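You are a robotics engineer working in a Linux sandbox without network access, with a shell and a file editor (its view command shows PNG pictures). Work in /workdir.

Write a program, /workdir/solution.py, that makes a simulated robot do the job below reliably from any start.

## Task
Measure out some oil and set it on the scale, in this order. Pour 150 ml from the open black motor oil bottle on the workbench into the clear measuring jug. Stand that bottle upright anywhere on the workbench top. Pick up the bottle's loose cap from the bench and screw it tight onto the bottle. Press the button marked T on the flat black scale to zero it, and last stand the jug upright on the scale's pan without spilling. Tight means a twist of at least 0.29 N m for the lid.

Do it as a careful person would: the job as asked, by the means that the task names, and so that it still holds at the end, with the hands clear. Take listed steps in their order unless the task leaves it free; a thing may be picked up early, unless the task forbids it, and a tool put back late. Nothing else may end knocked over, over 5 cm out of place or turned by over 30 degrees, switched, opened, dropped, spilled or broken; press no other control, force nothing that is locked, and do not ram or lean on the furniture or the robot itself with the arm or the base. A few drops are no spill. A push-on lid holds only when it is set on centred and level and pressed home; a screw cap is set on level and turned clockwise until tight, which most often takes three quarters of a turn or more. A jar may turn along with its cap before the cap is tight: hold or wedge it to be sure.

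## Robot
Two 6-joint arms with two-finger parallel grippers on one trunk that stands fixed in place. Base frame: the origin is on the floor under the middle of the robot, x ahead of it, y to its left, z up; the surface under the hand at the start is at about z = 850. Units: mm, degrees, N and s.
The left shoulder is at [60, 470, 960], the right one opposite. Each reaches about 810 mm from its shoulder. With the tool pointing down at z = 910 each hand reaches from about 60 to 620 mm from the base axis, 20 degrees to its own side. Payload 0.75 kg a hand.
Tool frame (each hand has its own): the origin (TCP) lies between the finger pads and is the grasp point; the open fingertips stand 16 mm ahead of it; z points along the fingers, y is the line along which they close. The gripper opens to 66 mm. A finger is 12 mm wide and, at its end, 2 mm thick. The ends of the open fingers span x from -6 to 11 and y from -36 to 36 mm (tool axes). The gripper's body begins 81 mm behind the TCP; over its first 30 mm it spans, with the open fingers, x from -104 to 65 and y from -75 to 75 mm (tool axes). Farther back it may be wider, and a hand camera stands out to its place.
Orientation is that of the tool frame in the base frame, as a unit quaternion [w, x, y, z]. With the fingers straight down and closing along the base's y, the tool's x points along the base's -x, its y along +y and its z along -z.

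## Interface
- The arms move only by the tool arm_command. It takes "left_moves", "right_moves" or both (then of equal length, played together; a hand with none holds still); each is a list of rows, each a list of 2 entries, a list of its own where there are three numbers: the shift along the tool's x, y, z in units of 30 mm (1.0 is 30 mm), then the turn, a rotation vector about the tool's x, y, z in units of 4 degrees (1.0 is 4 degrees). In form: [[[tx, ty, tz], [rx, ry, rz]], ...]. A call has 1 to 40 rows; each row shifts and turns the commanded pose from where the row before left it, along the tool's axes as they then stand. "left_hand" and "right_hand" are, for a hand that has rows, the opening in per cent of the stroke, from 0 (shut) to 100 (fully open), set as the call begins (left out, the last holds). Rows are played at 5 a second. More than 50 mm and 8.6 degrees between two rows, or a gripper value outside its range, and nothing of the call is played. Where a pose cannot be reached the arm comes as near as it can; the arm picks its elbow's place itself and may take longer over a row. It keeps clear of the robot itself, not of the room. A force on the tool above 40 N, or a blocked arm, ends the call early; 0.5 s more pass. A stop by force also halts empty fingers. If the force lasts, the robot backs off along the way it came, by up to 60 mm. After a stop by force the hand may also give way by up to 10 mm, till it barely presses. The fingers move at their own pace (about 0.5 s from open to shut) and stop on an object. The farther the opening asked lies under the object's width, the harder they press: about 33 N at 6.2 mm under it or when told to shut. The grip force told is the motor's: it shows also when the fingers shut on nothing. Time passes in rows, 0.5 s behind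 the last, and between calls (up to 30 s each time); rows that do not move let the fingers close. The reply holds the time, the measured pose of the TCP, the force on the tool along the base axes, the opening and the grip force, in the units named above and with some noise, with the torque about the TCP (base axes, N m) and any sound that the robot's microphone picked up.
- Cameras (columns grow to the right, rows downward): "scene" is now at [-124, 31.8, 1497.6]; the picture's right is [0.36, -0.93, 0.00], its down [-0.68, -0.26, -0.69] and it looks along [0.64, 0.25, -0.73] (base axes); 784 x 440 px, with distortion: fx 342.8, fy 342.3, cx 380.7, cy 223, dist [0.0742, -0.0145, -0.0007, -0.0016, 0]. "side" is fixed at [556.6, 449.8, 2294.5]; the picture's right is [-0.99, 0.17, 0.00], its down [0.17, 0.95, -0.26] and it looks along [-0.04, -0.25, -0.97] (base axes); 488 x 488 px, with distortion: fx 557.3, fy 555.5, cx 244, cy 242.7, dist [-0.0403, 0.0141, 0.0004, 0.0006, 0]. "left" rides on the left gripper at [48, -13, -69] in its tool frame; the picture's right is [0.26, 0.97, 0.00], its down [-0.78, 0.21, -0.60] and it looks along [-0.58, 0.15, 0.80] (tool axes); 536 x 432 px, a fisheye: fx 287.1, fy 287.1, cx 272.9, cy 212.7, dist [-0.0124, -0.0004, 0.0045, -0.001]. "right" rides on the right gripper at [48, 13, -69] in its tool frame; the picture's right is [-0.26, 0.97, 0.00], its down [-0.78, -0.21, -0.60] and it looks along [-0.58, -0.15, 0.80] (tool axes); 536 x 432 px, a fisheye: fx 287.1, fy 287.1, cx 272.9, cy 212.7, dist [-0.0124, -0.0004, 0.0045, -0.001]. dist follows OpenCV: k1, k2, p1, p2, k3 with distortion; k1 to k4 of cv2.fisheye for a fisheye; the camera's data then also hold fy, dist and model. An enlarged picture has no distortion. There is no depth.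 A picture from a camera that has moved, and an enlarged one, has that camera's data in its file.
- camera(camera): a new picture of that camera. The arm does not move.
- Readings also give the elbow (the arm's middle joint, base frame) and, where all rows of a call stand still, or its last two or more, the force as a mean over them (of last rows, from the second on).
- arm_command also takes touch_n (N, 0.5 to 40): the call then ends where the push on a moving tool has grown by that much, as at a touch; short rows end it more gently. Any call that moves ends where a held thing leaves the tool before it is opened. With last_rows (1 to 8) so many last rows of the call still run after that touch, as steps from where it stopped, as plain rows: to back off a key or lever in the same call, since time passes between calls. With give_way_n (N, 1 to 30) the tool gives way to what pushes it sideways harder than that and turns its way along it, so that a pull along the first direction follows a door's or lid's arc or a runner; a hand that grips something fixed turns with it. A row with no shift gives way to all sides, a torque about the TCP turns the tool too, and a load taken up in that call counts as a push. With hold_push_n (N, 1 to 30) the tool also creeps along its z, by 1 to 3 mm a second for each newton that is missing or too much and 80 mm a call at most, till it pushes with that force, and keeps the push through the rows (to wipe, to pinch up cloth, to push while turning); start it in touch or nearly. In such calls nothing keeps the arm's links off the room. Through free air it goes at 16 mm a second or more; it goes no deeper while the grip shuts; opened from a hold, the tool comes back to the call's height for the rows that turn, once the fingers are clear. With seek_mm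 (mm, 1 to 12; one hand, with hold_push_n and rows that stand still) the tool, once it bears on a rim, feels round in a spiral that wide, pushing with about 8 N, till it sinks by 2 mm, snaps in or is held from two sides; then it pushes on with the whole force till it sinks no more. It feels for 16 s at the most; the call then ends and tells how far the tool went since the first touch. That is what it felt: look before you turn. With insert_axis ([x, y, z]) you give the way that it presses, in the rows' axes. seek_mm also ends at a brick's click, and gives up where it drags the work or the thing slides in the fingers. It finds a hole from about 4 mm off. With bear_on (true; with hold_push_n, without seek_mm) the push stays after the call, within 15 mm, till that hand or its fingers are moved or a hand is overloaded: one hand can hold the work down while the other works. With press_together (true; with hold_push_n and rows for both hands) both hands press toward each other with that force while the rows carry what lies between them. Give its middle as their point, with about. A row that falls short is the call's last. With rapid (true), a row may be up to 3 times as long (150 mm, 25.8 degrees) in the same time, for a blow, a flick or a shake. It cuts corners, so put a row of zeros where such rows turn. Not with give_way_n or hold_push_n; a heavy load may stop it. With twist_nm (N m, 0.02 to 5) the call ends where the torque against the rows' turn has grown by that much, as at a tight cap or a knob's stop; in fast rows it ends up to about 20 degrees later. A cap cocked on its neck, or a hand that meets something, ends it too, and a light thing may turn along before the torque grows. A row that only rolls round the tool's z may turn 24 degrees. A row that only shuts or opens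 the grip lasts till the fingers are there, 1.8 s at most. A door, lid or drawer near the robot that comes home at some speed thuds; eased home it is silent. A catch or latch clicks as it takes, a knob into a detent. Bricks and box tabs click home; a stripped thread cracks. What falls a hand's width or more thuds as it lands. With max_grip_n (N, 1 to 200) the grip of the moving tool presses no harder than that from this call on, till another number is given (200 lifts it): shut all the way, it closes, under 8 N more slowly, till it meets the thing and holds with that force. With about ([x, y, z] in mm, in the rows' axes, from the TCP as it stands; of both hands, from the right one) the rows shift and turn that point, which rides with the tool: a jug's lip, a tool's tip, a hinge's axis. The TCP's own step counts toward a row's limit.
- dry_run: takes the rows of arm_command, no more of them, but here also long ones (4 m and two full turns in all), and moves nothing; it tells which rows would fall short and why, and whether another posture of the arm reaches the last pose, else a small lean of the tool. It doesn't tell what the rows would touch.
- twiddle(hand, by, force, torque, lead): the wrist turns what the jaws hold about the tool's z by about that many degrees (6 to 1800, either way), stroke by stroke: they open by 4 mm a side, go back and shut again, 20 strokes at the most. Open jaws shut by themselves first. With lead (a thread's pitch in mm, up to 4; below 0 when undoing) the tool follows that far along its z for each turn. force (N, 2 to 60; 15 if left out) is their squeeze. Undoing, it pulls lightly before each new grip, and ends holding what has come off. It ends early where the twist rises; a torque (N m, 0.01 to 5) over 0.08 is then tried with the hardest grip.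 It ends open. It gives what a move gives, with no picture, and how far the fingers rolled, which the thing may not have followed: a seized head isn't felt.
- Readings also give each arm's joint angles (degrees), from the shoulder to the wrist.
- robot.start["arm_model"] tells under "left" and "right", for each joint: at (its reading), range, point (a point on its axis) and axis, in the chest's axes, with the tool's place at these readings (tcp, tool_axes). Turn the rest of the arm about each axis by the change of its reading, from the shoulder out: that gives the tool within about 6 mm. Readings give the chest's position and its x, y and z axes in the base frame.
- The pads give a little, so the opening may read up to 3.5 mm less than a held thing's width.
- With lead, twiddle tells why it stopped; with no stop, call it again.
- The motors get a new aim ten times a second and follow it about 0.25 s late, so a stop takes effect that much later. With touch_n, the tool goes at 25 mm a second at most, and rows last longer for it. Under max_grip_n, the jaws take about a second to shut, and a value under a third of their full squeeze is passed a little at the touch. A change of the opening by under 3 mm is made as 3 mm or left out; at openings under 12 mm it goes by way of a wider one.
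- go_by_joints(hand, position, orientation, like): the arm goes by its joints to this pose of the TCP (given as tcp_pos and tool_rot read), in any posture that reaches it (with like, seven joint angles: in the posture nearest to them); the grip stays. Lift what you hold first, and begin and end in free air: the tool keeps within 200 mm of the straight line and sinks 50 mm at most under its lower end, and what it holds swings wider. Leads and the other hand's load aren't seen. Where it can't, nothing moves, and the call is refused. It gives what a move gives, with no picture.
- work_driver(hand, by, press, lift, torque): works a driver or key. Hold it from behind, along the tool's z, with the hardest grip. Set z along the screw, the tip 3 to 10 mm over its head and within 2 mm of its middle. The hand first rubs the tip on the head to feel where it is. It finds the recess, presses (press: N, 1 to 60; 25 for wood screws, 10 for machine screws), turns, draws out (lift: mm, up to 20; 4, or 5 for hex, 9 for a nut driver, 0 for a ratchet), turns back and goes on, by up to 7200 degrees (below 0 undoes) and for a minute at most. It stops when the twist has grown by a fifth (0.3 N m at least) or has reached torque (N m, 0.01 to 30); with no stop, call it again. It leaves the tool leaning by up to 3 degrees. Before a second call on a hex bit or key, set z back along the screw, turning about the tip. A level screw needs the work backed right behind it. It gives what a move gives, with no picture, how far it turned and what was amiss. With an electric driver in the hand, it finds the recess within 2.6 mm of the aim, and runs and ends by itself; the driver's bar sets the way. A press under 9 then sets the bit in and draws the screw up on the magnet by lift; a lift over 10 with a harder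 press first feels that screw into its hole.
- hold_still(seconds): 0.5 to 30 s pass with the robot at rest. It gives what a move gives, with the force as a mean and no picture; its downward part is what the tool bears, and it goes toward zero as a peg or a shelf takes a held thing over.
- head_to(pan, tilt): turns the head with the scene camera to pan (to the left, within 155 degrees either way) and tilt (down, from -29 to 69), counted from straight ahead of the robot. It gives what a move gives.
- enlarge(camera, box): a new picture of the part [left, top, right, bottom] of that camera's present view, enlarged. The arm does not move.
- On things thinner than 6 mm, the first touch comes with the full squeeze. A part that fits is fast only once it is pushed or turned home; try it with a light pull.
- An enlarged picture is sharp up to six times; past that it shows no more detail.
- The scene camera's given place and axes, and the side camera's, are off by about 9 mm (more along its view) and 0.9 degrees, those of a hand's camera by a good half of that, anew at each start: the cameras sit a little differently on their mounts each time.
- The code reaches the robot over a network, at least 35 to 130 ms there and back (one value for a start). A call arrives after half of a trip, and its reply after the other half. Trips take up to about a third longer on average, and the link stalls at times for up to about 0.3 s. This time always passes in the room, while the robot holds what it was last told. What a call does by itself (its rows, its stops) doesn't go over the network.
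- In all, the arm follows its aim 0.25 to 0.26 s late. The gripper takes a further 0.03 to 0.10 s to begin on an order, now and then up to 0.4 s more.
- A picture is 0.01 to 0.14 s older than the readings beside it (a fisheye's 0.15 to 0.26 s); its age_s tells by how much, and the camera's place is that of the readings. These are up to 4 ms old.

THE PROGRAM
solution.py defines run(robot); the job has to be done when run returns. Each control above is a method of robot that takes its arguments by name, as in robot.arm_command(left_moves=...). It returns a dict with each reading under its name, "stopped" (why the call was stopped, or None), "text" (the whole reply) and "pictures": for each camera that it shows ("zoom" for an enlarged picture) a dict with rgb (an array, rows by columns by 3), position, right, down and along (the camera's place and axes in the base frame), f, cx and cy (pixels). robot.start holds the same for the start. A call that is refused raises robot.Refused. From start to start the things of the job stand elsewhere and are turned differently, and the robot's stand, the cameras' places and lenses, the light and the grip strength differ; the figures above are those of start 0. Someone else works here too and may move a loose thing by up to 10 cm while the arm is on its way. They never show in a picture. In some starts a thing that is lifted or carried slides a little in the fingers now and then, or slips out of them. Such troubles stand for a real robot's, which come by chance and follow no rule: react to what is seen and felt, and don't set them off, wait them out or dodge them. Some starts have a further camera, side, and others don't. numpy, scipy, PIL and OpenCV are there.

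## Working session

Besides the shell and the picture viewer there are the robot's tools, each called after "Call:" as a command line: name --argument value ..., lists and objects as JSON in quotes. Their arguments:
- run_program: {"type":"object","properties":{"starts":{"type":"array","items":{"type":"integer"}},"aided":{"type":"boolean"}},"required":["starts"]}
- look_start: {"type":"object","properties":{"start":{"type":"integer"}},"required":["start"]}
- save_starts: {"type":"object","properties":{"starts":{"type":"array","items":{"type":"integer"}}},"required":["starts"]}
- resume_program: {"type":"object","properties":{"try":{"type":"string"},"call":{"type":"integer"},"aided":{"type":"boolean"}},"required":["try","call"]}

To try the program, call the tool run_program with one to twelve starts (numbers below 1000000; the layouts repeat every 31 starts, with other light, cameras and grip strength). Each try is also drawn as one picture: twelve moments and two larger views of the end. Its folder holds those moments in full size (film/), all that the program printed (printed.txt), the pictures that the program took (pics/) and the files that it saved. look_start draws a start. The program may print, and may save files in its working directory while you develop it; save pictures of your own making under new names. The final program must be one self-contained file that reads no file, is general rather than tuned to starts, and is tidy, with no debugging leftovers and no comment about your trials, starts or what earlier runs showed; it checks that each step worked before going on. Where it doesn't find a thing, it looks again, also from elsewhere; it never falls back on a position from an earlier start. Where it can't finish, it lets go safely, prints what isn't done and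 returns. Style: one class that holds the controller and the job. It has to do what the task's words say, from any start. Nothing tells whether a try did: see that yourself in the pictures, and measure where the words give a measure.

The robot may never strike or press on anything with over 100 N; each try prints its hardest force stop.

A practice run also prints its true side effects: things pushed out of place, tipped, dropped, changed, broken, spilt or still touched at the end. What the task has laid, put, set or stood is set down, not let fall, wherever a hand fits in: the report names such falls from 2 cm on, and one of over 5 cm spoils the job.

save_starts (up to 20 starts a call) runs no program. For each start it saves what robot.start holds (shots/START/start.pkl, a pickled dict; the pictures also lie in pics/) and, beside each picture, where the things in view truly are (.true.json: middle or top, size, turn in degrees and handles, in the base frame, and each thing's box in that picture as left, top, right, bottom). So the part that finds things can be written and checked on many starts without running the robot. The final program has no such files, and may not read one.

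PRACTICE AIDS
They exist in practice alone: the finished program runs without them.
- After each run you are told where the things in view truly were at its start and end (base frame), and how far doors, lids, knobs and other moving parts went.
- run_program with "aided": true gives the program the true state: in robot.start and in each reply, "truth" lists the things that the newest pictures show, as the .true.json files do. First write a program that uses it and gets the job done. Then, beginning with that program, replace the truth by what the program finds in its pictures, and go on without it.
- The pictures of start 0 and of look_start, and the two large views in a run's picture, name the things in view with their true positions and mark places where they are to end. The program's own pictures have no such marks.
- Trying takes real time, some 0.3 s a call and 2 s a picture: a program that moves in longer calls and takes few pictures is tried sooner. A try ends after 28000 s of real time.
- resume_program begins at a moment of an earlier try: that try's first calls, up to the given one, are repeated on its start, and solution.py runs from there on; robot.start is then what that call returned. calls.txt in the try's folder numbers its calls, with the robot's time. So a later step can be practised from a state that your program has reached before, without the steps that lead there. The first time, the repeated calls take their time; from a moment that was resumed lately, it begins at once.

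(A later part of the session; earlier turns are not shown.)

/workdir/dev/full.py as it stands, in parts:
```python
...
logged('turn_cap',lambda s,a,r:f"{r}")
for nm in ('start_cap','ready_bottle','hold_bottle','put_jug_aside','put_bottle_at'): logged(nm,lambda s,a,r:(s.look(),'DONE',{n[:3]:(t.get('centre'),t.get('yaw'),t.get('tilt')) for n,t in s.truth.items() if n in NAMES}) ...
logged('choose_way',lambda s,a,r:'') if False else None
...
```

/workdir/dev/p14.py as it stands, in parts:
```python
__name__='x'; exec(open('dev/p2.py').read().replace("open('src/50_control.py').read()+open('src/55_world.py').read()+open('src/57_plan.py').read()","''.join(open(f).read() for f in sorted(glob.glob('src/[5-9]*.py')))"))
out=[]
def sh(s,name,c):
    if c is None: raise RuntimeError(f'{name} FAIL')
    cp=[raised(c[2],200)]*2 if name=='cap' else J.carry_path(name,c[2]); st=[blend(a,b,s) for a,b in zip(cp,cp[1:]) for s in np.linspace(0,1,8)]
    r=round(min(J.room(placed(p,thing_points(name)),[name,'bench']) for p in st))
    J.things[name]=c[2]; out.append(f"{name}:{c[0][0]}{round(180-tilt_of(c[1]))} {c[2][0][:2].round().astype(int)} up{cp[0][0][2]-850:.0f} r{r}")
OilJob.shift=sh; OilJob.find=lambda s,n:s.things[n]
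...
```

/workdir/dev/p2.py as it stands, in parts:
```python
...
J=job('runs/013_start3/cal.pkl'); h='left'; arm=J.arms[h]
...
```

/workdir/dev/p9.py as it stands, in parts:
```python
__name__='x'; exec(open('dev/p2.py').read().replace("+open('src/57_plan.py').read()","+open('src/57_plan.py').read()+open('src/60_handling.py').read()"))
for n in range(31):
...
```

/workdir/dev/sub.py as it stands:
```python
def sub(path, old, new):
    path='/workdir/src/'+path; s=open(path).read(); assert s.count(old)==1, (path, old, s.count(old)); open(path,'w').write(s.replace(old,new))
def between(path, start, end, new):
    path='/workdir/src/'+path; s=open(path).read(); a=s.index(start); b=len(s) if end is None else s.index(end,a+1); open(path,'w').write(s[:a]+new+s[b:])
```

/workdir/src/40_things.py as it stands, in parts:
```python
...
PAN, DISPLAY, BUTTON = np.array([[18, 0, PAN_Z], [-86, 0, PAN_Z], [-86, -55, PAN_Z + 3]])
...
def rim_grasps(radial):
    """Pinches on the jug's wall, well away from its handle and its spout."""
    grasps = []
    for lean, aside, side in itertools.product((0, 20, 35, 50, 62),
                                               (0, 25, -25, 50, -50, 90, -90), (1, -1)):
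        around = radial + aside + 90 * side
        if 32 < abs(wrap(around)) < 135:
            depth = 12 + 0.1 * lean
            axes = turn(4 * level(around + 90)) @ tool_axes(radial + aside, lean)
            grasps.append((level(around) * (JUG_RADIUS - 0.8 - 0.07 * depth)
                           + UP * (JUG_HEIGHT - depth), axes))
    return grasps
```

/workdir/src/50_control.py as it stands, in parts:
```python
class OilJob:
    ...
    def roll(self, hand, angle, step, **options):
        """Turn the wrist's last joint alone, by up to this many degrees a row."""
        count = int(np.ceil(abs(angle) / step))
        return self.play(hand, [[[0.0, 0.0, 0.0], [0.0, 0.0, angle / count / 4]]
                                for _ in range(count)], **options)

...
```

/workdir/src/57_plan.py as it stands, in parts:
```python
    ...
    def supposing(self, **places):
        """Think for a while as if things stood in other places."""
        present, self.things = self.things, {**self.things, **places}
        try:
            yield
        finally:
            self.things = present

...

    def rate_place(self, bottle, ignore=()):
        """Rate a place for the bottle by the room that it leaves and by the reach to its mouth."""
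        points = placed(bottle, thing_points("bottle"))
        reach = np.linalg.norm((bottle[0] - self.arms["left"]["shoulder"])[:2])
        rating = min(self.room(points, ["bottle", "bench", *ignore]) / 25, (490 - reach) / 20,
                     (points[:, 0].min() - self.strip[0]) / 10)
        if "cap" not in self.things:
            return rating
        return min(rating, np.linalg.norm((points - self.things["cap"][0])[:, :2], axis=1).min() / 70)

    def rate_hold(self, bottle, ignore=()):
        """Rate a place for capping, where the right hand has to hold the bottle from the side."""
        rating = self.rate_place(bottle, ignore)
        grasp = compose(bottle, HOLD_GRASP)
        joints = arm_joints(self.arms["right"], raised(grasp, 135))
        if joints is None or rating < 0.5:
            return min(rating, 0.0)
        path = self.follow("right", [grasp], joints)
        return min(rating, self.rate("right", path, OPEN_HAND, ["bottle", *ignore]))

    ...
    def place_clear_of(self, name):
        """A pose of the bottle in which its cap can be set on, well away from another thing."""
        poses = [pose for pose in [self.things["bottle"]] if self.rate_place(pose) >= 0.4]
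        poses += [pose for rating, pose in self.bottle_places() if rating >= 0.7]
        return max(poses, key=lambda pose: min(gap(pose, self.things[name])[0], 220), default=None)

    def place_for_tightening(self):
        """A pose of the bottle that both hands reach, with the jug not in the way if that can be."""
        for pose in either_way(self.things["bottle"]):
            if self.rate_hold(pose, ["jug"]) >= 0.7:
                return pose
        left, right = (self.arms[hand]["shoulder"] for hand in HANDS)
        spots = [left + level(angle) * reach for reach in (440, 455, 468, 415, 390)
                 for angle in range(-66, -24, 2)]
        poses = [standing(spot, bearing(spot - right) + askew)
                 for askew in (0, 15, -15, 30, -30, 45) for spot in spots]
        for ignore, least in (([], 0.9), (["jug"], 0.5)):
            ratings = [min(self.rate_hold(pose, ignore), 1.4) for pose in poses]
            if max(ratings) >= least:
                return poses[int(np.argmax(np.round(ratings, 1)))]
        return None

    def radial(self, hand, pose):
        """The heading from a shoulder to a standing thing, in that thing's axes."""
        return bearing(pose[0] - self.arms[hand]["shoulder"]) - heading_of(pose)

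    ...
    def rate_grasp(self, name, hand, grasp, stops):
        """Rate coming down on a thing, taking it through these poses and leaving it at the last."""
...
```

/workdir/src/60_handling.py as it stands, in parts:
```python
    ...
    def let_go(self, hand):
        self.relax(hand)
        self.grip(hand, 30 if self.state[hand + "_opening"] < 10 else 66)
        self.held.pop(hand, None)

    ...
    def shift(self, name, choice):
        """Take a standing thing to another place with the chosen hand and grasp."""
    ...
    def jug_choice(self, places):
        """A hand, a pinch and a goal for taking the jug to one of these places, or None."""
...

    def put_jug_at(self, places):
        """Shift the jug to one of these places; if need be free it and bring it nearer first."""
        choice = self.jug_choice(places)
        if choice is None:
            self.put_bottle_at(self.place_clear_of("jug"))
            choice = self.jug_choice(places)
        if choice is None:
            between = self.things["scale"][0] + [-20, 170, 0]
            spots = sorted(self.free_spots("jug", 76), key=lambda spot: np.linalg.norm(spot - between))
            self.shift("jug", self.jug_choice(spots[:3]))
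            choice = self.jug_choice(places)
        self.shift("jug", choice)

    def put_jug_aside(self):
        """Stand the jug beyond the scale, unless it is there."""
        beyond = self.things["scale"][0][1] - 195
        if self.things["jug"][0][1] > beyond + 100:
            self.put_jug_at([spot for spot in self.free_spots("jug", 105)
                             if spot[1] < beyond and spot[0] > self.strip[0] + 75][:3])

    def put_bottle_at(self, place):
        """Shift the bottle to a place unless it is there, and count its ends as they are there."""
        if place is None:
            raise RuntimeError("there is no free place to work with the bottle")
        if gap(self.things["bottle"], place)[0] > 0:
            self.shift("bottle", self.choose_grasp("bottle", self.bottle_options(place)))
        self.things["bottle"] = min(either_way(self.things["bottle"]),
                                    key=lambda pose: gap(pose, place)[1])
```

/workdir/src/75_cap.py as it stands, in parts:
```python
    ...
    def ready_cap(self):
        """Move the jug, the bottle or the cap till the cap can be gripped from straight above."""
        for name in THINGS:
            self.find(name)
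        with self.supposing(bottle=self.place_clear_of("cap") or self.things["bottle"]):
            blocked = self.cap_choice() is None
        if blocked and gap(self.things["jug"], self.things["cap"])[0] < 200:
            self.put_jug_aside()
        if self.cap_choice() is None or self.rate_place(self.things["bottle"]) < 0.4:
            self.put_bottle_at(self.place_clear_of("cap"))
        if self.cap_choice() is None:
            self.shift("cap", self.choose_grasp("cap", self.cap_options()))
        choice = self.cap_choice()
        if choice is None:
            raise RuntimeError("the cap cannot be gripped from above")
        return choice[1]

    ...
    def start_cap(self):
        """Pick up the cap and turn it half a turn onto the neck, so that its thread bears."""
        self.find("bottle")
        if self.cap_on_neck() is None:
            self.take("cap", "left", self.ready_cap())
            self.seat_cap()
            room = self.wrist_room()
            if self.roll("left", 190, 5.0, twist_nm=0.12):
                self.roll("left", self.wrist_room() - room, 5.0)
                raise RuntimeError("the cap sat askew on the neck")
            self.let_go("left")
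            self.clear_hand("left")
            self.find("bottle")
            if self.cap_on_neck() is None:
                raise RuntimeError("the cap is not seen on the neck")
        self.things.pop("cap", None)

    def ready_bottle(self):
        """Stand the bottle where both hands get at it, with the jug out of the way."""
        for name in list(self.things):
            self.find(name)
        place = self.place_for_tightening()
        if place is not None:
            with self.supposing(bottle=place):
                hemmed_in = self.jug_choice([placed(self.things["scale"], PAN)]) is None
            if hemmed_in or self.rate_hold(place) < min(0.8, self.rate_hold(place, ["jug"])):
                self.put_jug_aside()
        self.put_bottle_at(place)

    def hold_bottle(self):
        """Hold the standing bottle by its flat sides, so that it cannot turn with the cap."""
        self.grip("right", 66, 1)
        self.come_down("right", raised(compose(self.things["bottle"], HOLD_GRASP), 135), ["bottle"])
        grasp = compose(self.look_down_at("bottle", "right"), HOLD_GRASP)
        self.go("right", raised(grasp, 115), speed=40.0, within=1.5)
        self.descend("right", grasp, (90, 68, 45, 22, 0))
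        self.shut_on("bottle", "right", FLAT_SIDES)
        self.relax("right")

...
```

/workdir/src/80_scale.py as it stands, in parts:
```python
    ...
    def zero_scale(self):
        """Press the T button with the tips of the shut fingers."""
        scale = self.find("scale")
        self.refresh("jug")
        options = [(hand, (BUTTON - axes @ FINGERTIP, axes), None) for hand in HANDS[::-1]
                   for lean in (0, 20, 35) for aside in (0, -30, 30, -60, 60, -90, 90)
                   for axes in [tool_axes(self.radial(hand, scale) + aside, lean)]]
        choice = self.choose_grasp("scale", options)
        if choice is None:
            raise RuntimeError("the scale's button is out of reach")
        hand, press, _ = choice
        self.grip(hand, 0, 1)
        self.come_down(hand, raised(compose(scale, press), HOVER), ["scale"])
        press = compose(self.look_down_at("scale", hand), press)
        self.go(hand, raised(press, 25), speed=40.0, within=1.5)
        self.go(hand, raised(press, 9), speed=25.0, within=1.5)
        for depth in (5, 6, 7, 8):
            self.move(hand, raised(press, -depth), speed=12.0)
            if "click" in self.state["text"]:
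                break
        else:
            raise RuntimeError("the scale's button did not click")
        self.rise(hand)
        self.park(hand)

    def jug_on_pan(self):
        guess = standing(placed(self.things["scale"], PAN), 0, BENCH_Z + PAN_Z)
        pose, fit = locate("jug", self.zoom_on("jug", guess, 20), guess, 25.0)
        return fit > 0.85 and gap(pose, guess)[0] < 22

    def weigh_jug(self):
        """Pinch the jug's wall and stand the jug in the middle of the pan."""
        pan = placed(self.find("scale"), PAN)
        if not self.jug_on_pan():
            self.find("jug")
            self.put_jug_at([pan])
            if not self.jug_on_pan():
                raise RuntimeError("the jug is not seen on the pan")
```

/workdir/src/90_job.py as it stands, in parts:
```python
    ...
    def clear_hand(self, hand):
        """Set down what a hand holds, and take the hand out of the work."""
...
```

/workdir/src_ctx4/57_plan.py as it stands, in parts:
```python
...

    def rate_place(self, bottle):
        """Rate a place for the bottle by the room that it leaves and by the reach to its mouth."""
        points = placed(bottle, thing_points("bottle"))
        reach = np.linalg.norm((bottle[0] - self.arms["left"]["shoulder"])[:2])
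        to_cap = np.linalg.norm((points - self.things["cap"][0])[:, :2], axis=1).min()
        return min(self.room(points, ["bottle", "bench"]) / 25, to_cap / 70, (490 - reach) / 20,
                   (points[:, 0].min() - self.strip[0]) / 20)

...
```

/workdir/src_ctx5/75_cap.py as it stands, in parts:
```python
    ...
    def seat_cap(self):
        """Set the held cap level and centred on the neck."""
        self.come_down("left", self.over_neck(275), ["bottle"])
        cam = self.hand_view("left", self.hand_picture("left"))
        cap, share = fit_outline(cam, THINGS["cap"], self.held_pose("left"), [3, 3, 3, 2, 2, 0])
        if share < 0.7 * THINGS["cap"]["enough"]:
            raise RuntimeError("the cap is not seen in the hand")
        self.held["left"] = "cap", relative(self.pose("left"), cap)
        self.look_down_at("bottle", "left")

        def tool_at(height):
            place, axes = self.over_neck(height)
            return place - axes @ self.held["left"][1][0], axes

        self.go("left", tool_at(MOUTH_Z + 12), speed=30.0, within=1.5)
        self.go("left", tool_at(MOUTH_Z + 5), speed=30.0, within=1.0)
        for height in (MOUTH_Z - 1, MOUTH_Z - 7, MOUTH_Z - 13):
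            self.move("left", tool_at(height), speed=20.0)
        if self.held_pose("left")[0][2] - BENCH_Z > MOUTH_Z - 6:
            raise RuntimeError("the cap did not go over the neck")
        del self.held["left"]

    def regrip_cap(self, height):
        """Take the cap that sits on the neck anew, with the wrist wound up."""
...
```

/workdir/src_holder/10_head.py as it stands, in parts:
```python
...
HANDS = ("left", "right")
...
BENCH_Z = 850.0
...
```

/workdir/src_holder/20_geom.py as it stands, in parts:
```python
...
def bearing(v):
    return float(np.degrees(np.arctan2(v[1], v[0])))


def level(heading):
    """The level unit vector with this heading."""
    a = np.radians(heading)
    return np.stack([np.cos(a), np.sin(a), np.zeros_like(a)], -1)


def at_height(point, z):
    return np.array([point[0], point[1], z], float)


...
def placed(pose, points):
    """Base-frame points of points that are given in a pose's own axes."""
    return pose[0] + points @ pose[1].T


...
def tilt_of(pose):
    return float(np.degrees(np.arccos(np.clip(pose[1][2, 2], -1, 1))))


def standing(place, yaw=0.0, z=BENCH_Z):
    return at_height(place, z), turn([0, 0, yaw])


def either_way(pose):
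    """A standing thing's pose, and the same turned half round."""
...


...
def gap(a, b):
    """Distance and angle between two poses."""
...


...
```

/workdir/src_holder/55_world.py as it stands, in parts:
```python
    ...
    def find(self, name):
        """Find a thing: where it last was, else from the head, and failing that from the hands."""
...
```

```bash
cd /workdir && cat > /tmp/ed8.py <<'EOF'
exec(open('/workdir/dev/sub.py').read())
sub('40_things.py','''(0, 20, 35, 50, 62),
                                               (0, 25, -25, 50, -50, 90, -90), (1, -1)):''','''(0, 20, 32, 42),
                                               (0, 20, -20, 40, -40, 60, -60, 90, -90), (1, -1)):''')
sub('40_things.py','depth = 12 + 0.1 * lean','depth = 13 - 0.003 * lean ** 2')
between('57_plan.py','    def place_for_tightening','    def radial','''    def place_for_tightening(self):
        """A pose of the bottle that both hands reach and that leaves the jug its way to the pan."""
        left, right = (self.arms[hand]["shoulder"] for hand in HANDS)
        spots = [left + level(angle) * reach for reach in (440, 455, 468, 415, 390, 365)
                 for angle in range(-66, -24, 2)]
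        poses = [standing(spot, bearing(spot - right) + askew)
                 for askew in (0, 15, -15, 30, -30, 45) for spot in spots]
        rated = [(self.rate_hold(pose) + 0.7, pose) for pose in either_way(self.things["bottle"])]
        rated += [(min(self.rate_hold(pose), 1.3), pose) for pose in poses]
        for rating, pose in sorted(rated, key=lambda entry: -round(entry[0], 1))[:6]:
            with self.supposing(bottle=pose):
                if self.rate_hold(pose) >= 0.65 and self.jug_choice([self.pan()]) is not None:
                    return pose
        return None

    def pan(self):
        return placed(self.things["scale"], PAN)

''')
sub('57_plan.py','''    def rate_place(self, bottle, ignore=()):''','''    def rate_place(self, bottle):''')
sub('57_plan.py','''["bottle", "bench", *ignore]) / 25''','''["bottle", "bench"]) / 25''')
sub('57_plan.py','''    def rate_hold(self, bottle, ignore=()):''','''    def rate_hold(self, bottle):''')
sub('57_plan.py','''self.rate_place(bottle, ignore)''','''self.rate_place(bottle)''')
sub('57_plan.py','''OPEN_HAND, ["bottle", *ignore]))''','''OPEN_HAND, ["bottle"]))''')
between('60_handling.py','    def put_jug_at','    def put_bottle_at','''    def put_jug_at(self, places):
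        """Shift the jug to one of these places, after moving the bottle if it hems the jug in."""
        choice = self.jug_choice(places)
        if choice is None and gap(self.things["bottle"], self.things["jug"])[0] < 200:
            self.put_bottle_at(self.place_clear_of("jug"))
            choice = self.jug_choice(places)
        self.shift("jug", choice)

    def put_jug_beside_scale(self, side):
        """Stand the jug to the scale's left (1) or right (-1), at the back, unless it is there."""
        place = at_height([self.strip[1] - 90, self.things["scale"][0][1] + side * 170], BENCH_Z)
        if np.linalg.norm(self.things["jug"][0] - place) > 30:
            self.put_jug_at([place, place + [-18, side * 12, 0]])

''')
sub('75_cap.py','''        if blocked and gap(self.things["jug"], self.things["cap"])[0] < 200:
            self.put_jug_aside()
''','''        if blocked and gap(self.things["jug"], self.things["cap"])[0] < 200:
            self.put_jug_beside_scale(1)
''')
between('75_cap.py','''        place = self.place_for_tightening()
''','    def hold_bottle','''        place = self.place_for_tightening()
        for side in (1, -1):
            if place is None:
                self.put_jug_beside_scale(side)
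                place = self.place_for_tightening()
        self.put_bottle_at(place)

''')
sub('75_cap.py','self.roll("left", 190, 5.0, twist_nm=0.12)','self.roll("left", 180, 5.0, twist_nm=0.15, hold_push_n=10)')
sub('75_cap.py','''            self.let_go("left")
            self.clear_hand("left")
''','''            del self.held["left"]
            self.clear_hand("left")
''')
sub('80_scale.py','''        pan = placed(self.find("scale"), PAN)
''','''        self.find("scale")
''')
sub('80_scale.py','''            self.put_jug_at([pan])
''','''            if self.jug_choice([self.pan()]) is None:
                self.put_jug_beside_scale(1)
            self.put_jug_at([self.pan()])
''')
sub('80_scale.py','standing(placed(self.things["scale"], PAN), 0','standing(self.pan(), 0')
EOF
python3 /tmp/ed8.py; sed -i "s/'put_jug_aside'/'put_jug_at'/" dev/full.py
python3 - <<'EOF'
s=open('/workdir/dev/p14.py').read()
s=s.replace("J.things[name]=c[2]; out.append(f\"{name}:{c[0][0]}{round(180-tilt_of(c[1]))} {c[2][0][:2].round().astype(int)} up{cp[0][0][2]-850:.0f} r{r}\")","g=J.rate_grasp(name,c[0],c[1],[J.things[name],*cp,c[2]]) if name!='cap' else 0; J.things[name]=c[2]; out.append(f\"{name}:{c[0][0]}{round(180-tilt_of(c[1]))} {c[2][0][:2].round().astype(int)} up{cp[0][0][2]-850:.0f} g{g:.1f}\")")
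open('/workdir/dev/p14.py','w').write(s)
EOF
dev/b.sh dev/e18.py; export OMP_NUM_THREADS=1; (timeout 570 python3 dev/p14.py $(seq 0 12) > /tmp/a.txt 2>&1 &  timeout 570 python3 dev/p14.py $(seq 13 30) > /tmp/b.txt 2>&1; wait); cat /tmp/a.txt /tmp/b.txt | sed 's/bottle/b/g; s/ | / /g; s/up//g; s/.*POUR//'
```

```text
built
 CAP 1.4 b:l0 [340 235] 18 g1.4 h38 hold 0.7 1.2 1.5 jug:r42 [418 -90] 36 g1.4 18
 CAP 1.4 jug:l4 [402 130] 18 g1.3 b:l0 [278 147] 18 g1.4 h86 hold 1.3 1.9 1.5 jug:l20 [368 -40] 36 g1.4 10
 CAP 1.4 b:l0 [340 235] 18 g1.4 h38 hold 0.7 1.2 1.5 jug:r42 [418 -90] 36 g1.4 16
 CAP 1.5 jug:l4 [402 130] 18 g1.2 b:l0 [295 190] 18 g1.6 h40 hold 1.0 3.0 1.5 jug:l32 [368 -40] 36 g1.6 10
 b:l15 [457 421] 42 g2.0 jug:l4 [452  80] 18 g1.2 CAP 1.5 b:l0 [327 102] 18 g1.2 h80 hold 1.5 2.0 1.4 jug:l42 [418 -90] 36 g1.4 11
 CAP 1.4 b:l0 [327 102] 18 g1.2 h95 hold 1.3 3.8 1.4 jug:l42 [418 -90] 36 g1.2 18
 jug:l4 [452  80] 18 g1.2 CAP 1.4 b:l0 [348 171] 18 g1.4 h51 hold 1.9 1.6 1.4 jug:r42 [418 -90] 36 g1.3 18
 CAP 1.4 jug:l4 [452  80] 18 g1.2 b:l0 [350 209] 18 g1.4 h37 hold 1.3 1.6 1.5 jug:r42 [418 -90] 36 g1.3 22
 CAP 1.4 b:l0 [340 235] 18 g1.4 h53 hold 1.0 1.3 1.5 jug:r32 [ 418 -140] 36 g1.4 9
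 CAP 1.4 jug:l4 [452  80] 18 g1.2 b:l0 [367 230] 18 g1.4 h51 hold 1.3 1.3 1.5 jug:r42 [418 -90] 36 g1.3 22
 CAP 1.4 jug:l4 [452  80] 18 g1.2 b:l0 [350 209] 18 g1.4 h37 hold 1.5 1.6 1.5 jug:r42 [418 -90] 36 g1.3 23
 CAP 1.4 jug:l4 [452  80] 18 g1.2 b:l0 [348 171] 18 g1.4 h51 hold 1.9 1.6 1.4 jug:r42 [418 -90] 36 g1.3 20
 CAP 1.4 jug:l4 [452  80] 18 g1.2 b:l0 [348 171] 18 g1.4 h51 hold 1.9 1.6 1.4 jug:r42 [418 -90] 36 g1.3 20
 b:l0 [428 626] 18 g1.6 CAP 1.5 jug:l4 [402 130] 18 g1.5 b:l0 [295 190] 18 g1.6 h55 hold 1.4 1.6 1.5 jug:l32 [368 -40] 36 g1.6 10
 CAP 1.4 jug:l4 [452  80] 18 g1.2 b:l0 [348 171] 18 g1.4 h51 hold 1.9 1.6 1.4 jug:r42 [418 -90] 36 g1.3 21
 jug:l4 [452  80] 18 g1.2 CAP 1.4 b:l0 [327 102] 18 g1.2 h80 hold 1.5 2.0 1.4 jug:l42 [418 -90] 36 g1.4 19
 CAP 1.4 jug:l4 [402 130] 18 g1.2 jug:r42 [ 402 -210] 42 g0.9 b:l0 [315 143] 18 g1.4 h67 hold 1.4 1.3 1.4 jug:r4 [368 -40] 36 g1.5 18
 CAP 1.5 b:l0 [396 226] 18 g1.5 h49 hold 1.3 1.3 1.4 jug:r4 [ 468 -240] 36 g1.2 5
 CAP 1.4 b:l0 [340 235] 18 g1.4 h38 hold 0.7 1.2 1.5 jug:r32 [ 418 -140] 36 g1.6 12
 CAP 1.5 b:l15 [448 208] 18 g1.4 h45 hold 1.1 1.3 1.2 jug:r4 [ 518 -290] 36 g1.4 6
 CAP 1.5 b:l15 [448 208] 18 g1.4 h45 hold 1.1 1.3 1.2 jug:r4 [ 518 -290] 36 g1.5 7
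 CAP 1.4 jug:l4 [402 130] 18 g1.6 b:l0 [278 147] 18 g1.4 h86 hold 1.3 1.9 1.5 jug:l20 [368 -40] 36 g1.4 10
 CAP 1.4 jug:l4 [452  80] 18 g1.2 b:l0 [327 102] 18 g1.2 h80 hold 1.3 2.0 1.4 jug:r42 [418 -90] 36 g1.3 20
 CAP 1.5 b:l15 [448 208] 18 g1.2 h45 hold 1.0 1.3 1.2 jug:r32 [ 518 -190] 36 g1.4 6
 CAP 1.4 jug:l4 [434  42] 18 g1.3 b:l0 [343 133] 18 g1.4 h50 hold 1.4 1.8 1.5 jug:r32 [ 418 -140] 36 g1.5 12
 jug:l4 [402 130] 18 g1.7 b:l0 [428 626] 18 g1.6 CAP 1.5 jug:r42 [ 402 -210] 42 g0.9 b:l0 [315 143] 18 g1.6 h67 hold 1.4 1.3 1.4 jug:r4 [368 -40] 36 g1.5 21
 CAP 1.4 b:l0 [343 133] 18 g1.4 h65 hold 1.4 1.3 1.5 jug:r42 [ 418 -140] 36 g1.3 9
 jug:l4 [452  80] 18 g1.2 CAP 1.4 b:l0 [327 102] 18 g1.2 h80 hold 1.5 2.0 1.4 jug:l42 [418 -90] 36 g1.4 18
 jug:r20 [ 552 -120] 18 g1.4 CAP 1.5 b:l0 [428 202] 18 g1.2 h76 hold 1.3 1.3 1.4 jug:r20 [ 518 -290] 36 g1.4 11
 jug:l4 [452  80] 18 g1.2 CAP 1.4 b:l0 [327 102] 18 g1.2 h80 hold 1.4 2.0 1.4 jug:l42 [418 -90] 36 g1.4 20
 CAP 1.5 b:l15 [448 208] 18 g1.2 h45 hold 1.1 1.3 1.2 jug:r20 [ 518 -190] 36 g1.4 5
```

```bash
cd /workdir && wc -l src/*.py && cat src/10_head.py src/50_control.py
```

```text
   23 src/10_head.py
  374 src/20_geom.py
  164 src/30_fit.py
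  185 src/40_things.py
   37 src/45_oil.py
  282 src/50_control.py
  108 src/55_world.py
  236 src/57_plan.py
  192 src/60_handling.py
  104 src/70_pour.py
  153 src/75_cap.py
   43 src/80_scale.py
   48 src/90_job.py
 1949 total
"""Pour 150 ml of oil into the jug, cap the bottle, zero the scale and stand the jug on it.

Units are mm, degrees, N and s, in the robot's base frame. The program first calibrates the head
camera, the hand cameras and the arms' joints against each other on the bench's paint. After that
it finds each thing by fitting its outline in enlarged pictures, and looks again before it grips.
"""
import contextlib
import functools
import itertools

import cv2
import numpy as np
from scipy.optimize import least_squares
from scipy.spatial.transform import Rotation

HANDS = ("left", "right")
JOINTS = [0, 1, 3, 4, 5, 6]
GIVE = np.array([0.35, 0.39, 0.28, 0.9, 0.75, 0.0])  # degrees that a joint yields to a N m
UP = np.array([0.0, 0.0, 1.0])
STILL = [[0.0, 0.0, 0.0], [0.0, 0.0, 0.0]]
BENCH_Z = 850.0
OIL_ML = 150.0
TWIST_NM = 0.46  # as read from the motors, with room for their friction and noise


class OilJob:
    """The robot's controller and the job."""

    def __init__(self, robot):
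        self.robot = robot
        self.state = dict(robot.start)
        self.arms = {hand: arm_of(robot.start, hand) for hand in HANDS}
        self.errors = {hand: np.zeros(17) for hand in HANDS}
        self.loads = {hand: np.zeros(6) for hand in HANDS}
        self.head_error = np.zeros(6)
        self.matched = []
        self.overview = self.tiles = self.grid = self.chart = self.chart_error = None
        self.strip, self.fixtures, self.things = None, [], {}
        self.held = {}
        self.empty_jug, self.poured = None, False

    # ------------------------------------------------------------ readings and moves

    def call(self, name, **arguments):
        reply = getattr(self.robot, name)(**arguments)
        self.state.update(reply)
        return reply

    def joints(self, hand):
        return np.array(self.state[hand + "_joint angles"], float)[JOINTS]

    def read_pose(self, hand):
        w, x, y, z = self.state[hand + "_tool_rot"]
        return (np.array(self.state[hand + "_tcp_pos"], float),
                Rotation.from_quat([x, y, z, w]).as_matrix())

    def pose(self, hand):
        """Where the tool truly is."""
        return corrected(self.arms[hand], self.joints(hand), self.errors[hand],
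                         self.read_pose(hand))

    def torques(self, hand):
        return joint_torques(self.arms[hand], self.joints(hand),
                             self.state[hand + "_contact_force"], self.state[hand + "_moment"])

    def aim(self, hand, pose, like):
        """The joint readings at which the tool truly has this pose, or nearly so at full stretch."""
        arm, errors = self.arms[hand], self.errors[hand]
        place, axes = relative(arm_foot(arm, errors), pose)
        reach = place - axes[:, 2] * arm["tool"] - arm["shoulder"]
        beyond = np.clip(np.linalg.norm(reach) + 8 - arm["upper"] - arm["fore"], 0, 25)
        joints = arm_joints(arm, (place - beyond * unit(reach), axes), like)
        if joints is None:
            raise RuntimeError(f"a pose is out of the {hand} arm's reach")
        return joints - errors[:6]

    def joint_path(self, hand, poses, speed, spin):
        """Joint readings, a row apart, from here through true poses at mm and degrees a second."""
        here = self.pose(hand)
        path = [self.aim(hand, here, self.joints(hand))]
        for pose in poses:
            distance, angle = gap(here, pose)
            count = int(max(1, np.ceil(5 * distance / speed), np.ceil(5 * angle / spin)))
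            for i in range(1, count + 1):
                path.append(self.aim(hand, blend(here, pose, i / count), path[-1]))
            here = pose

    def rows_for(self, hand, commands):
        """The rows that lead from the first of these commanded joint angles through the others."""
        rows, poses = [], [arm_chain(self.arms[hand], joints)[2:] for joints in commands]
        for before, after in zip(poses, poses[1:]):
            distance, angle = gap(before, after)
            stops = [blend(before, after, share)
                     for share in np.linspace(0, 1, int(max(distance / 48, angle / 8.3)) + 2)]
            rows += [[(shift / 30).tolist(), (turn_vector(axes) / 4).tolist()]
                     for shift, axes in map(relative, stops, stops[1:])]
        return rows

    def note_sliding(self, hand, travel):
        """Learn what the joints bear apart from friction, from those that have just slid."""
        friction = joint_friction(self.arms[hand], self.joints(hand))
        self.loads[hand] = np.where(np.abs(travel) > 0.8, self.torques(hand)
                                    + np.sign(travel) * friction, self.loads[hand])

    def play(self, hand, rows, **options):
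        """Play rows; returns why they were stopped, or None."""
        for first in range(0, len(rows), 40):
            reply = self.call("arm_command", **{hand + "_moves": rows[first:first + 40]}, **options)
            if "left the tool" in (reply["stopped"] or ""):
                raise RuntimeError(f"the {self.held.pop(hand, ['load'])[0]} slipped from the hand")
            if reply["stopped"]:
                return reply["stopped"]
        return None

    def move(self, hand, *poses, speed=120.0, spin=30.0, push=0.0):
        """Move through true poses, leading each joint by its friction and by a downward push."""
        arm, path = self.arms[hand], self.joint_path(hand, poses, speed, spin)
        torque, travel = self.torques(hand), np.zeros(6)
        friction = joint_friction(arm, path[0])
        load = np.clip(self.loads[hand], torque - friction, torque + friction)
        commands = [path[0] - GIVE * torque]
        for joints, step in zip(path[1:], np.diff(path, axis=0)):
            friction = joint_friction(arm, joints)
            torque = np.clip(torque - 20 * friction * step, load - friction, load + friction)
            travel = np.where(travel * step > 0, travel + step, step)
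            commands.append(joints - GIVE * torque)
        commands -= np.outer(np.linspace(0, push, len(path)),
                             GIVE * joint_torques(arm, path[-1], UP, 0 * UP))
        stopped = self.play(hand, self.rows_for(hand, commands))
        self.note_sliding(hand, travel * (np.abs(self.joints(hand) - path[-1]) < 0.6))
        return stopped

    def roll(self, hand, angle, step, **options):
        """Turn the wrist's last joint alone, by up to this many degrees a row."""
        count = int(np.ceil(abs(angle) / step))
        return self.play(hand, [[[0.0, 0.0, 0.0], [0.0, 0.0, angle / count / 4]]
                                for _ in range(count)], **options)

    def relax(self, hand):
        """Stop pressing on what the hand touches, and stay there."""
        self.play(hand, self.rows_for(hand, self.joints(hand) - GIVE * np.linspace(
            self.torques(hand), self.loads[hand], 4)))

    def settle(self, hand, pose, within):
        """Take up what the joints' friction has left of a move."""
        for _ in range(5):
            distance, angle = gap(self.pose(hand), pose)
            if (distance < within and angle < 0.5 * within) or self.move(hand, pose, speed=40.0):
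                return

    def go(self, hand, *poses, within=2.5, **pace):
        """Move through free air and come to rest at the last pose."""
        stopped = self.move(hand, *poses, **pace)
        if stopped:
            raise RuntimeError(f"the {hand} arm was stopped on its way: {stopped}")
        self.settle(hand, poses[-1], within)

    def set_joints(self, hand, joints):
        position, axes = arm_chain(self.arms[hand], joints)[2:]
        x, y, z, w = Rotation.from_matrix(axes).as_quat().tolist()
        before = self.joints(hand)
        reply = self.call("go_by_joints", hand=hand, position=position.tolist(),
                          orientation=[w, x, y, z], like=np.insert(joints, 2, 0.0).tolist())
        if reply["stopped"]:
            raise RuntimeError(f"the {hand} arm was stopped on its way: {reply['stopped']}")
        self.note_sliding(hand, self.joints(hand) - before)

    def swing(self, hand, pose):
        """Go to a pose by the joints, high over the bench, into the unflipped wrist posture."""
        joints = self.aim(hand, pose, None)
        try:
            self.set_joints(hand, joints)
        except self.robot.Refused:
            high = self.aim(hand, self.polar_pose(hand, 0, 400, SAFE_Z + 40, lean=40), None)
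            self.set_joints(hand, np.r_[(joints[0] + self.joints(hand)[0]) / 2, high[1:]])
            self.set_joints(hand, joints)

    def grip(self, hand, opening, rows=4, **options):
        """Set the opening in mm; returns the opening that the fingers got to."""
        self.play(hand, [STILL] * rows, **{hand + "_hand": min(100.0, opening / 0.66)}, **options)
        return self.state[hand + "_opening"]

    def polar_pose(self, hand, outward, radius, z, heading=0.0, lean=0.0, roll=0.0):
        """A pose given from the shoulder; angles count toward the arm's own side."""
        shoulder = self.arms[hand]["shoulder"]
        side = np.sign(shoulder[1])
        return (at_height(shoulder + level(side * outward) * radius, z),
                tool_axes(side * (outward + heading), lean, side * roll))

    def park(self, hand):
        self.swing(hand, self.polar_pose(hand, 35, 260, BENCH_Z + 350))

    # ------------------------------------------------------------ pictures

    def look(self):
        """A new overview from the head camera."""
        self.overview = camera_of(self.call("camera", camera="scene")["pictures"]["scene"])
        return shifted(self.overview, self.head_error)

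    def enlarge_raw(self, pixel, half):
        rows, columns = self.overview["rgb"].shape[:2]
        wide = half * columns / rows
        u, v = np.clip(pixel[0], wide, columns - wide), np.clip(pixel[1], half, rows - half)
        box = [int(round(x)) for x in (u - wide, v - half, u + wide, v + half)]
        return camera_of(self.call("enlarge", camera="scene", box=box)["pictures"]["zoom"])

    def enlarge(self, points, margin=10):
        """An enlarged picture from the head camera that holds these points."""
        uv = project(shifted(self.overview, self.head_error), np.reshape(points, (-1, 3)))
        low, high = uv.min(0), uv.max(0)
        rows, columns = self.overview["rgb"].shape[:2]
        half = max((high - low) * [rows / columns, 1]) / 2 + margin
        half = np.clip(half, rows / 12, rows / 2)
        return shifted(self.enlarge_raw((low + high) / 2, half), self.head_error)

    def hand_picture(self, hand):
        self.call("hold_still", seconds=0.5)
        return camera_of(self.call("camera", camera=hand)["pictures"][hand])

    def hand_view(self, hand, raw):
        return hand_camera(self.arms[hand], self.joints(hand), self.errors[hand], raw)

    # ------------------------------------------------------------ calibration

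    def chart_bench(self):
        """Photograph the blue strip of the bench and keep the pattern of its paint."""
        coarse = level_grid((150, 800), (-700, 800), BENCH_Z, 5.0)
        image, seen = drape([self.look()], coarse)
        blue = blueness(blur(image, 1.0))
        paint = (blue > 0.4 * np.percentile(blue[seen], 90)) & seen
        paint = cv2.morphologyEx(paint.astype(np.uint8), cv2.MORPH_OPEN, disc(13))
        if paint.sum() < 2000:
            raise RuntimeError("the workbench is not in view")
        middle = np.median(coarse[paint > 0][:, 0])
        self.tiles = [self.enlarge_raw(project(self.overview, [middle, y, BENCH_Z]), 66)
                      for y in (330, 100, -130, -360, -590, 560)]
        self.grid = level_grid((middle - 220, middle + 220), (-720, 720), BENCH_Z)
        self.draw_chart()

    def draw_chart(self):
        tiles = [shifted(tile, self.head_error) for tile in self.tiles]
        self.chart = paint_pattern(*drape(tiles, self.grid))[0]
        self.chart_error = self.head_error.copy()

    def match_picture(self, hand, raw):
        """Match a hand picture to the bench's chart and keep the matches for the calibration."""
        cam = self.hand_view(hand, raw)
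        near = np.abs(self.grid[0, :, 1] - cam["p"][1]) < 520
        found = register(cam, self.grid[:, near], np.ascontiguousarray(self.chart[:, near]))
        if found is None:
            return False
        sights, targets = found
        head = shifted(self.overview, self.chart_error)
        self.matched.append({"hand": hand, "joints": self.joints(hand), "cam": raw,
                             "sights": sights, "head": unit(targets - head["p"]) @ head["R"],
                             "weights": match_weights(cam, sights, targets)})
        return True

    def match_misfit(self, match, head_error, errors):
        head = shifted(self.overview, head_error)
        cam = hand_camera(self.arms[match["hand"]], match["joints"], errors, match["cam"])
        targets = meet_level(head["p"], match["head"] @ head["R"].T, BENCH_Z)
        return match["weights"] @ bench_misfit(cam, match["sights"], targets)

    def solve_calibration(self):
        """Fit the head camera's, the joints' and the mounts' errors to all matches."""
        arm_spread = [0.8, 0.8, 0.8, 2.5, 2, 2.5, 4, 4, 3, 0.3, 0.3, 5, 5, 6, 0.4, 0.4, 0.4]
        spread = np.r_[9, 9, 9, 0.7, 0.7, 0.7, arm_spread, arm_spread]
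        place = {"left": np.s_[6:23], "right": np.s_[23:40]}

        def parts(x):
            return [self.match_misfit(m, x[:6], x[place[m["hand"]]]) for m in self.matched]

        x = np.r_[self.head_error, self.errors["left"], self.errors["right"]]
        while self.matched:
            x = least_squares(lambda x: np.concatenate(parts(x) + [x / spread]), x,
                              x_scale=spread, max_nfev=12).x
            badness = [np.sqrt(np.mean(part ** 2)) for part in parts(x)]
            if max(badness) < 2.0:
                break
            del self.matched[int(np.argmax(badness))]
        self.head_error = x[:6]
        self.errors = {hand: x[place[hand]] for hand in HANDS}

    def calibrate(self):
        """Let both hand cameras see the bench from several postures, high above the things."""
        self.call("head_to", pan=6.0, tilt=47.0)
        for hand in HANDS:
            self.park(hand)
        self.chart_bench()
        postures = [(-35, 350, 0, 0, 0), (-35, 370, 0, 0, 85), (-30, 400, 0, 0, -85),
                    (-50, 470, -10, 25, 0), (-25, 330, -55, 35, 0), (-35, 520, 0, 80, 150),
                    (-5, 400, 0, 10, 140), (-45, 430, 35, 35, -120), (-15, 450, -35, 70, -140)]
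        for hand in HANDS:
            for outward, radius, heading, lean, roll in postures:
                z = BENCH_Z + 290 + 0.7 * lean
                self.swing(hand, self.polar_pose(hand, outward, radius, z, heading, lean, roll))
                self.match_picture(hand, self.hand_picture(hand))
            self.park(hand)
        self.solve_calibration()
        for hand in HANDS:
            if sum(match["hand"] == hand for match in self.matched) < 4:
                raise RuntimeError(f"the {hand} hand camera could not be matched to the bench")
        self.draw_chart()
```

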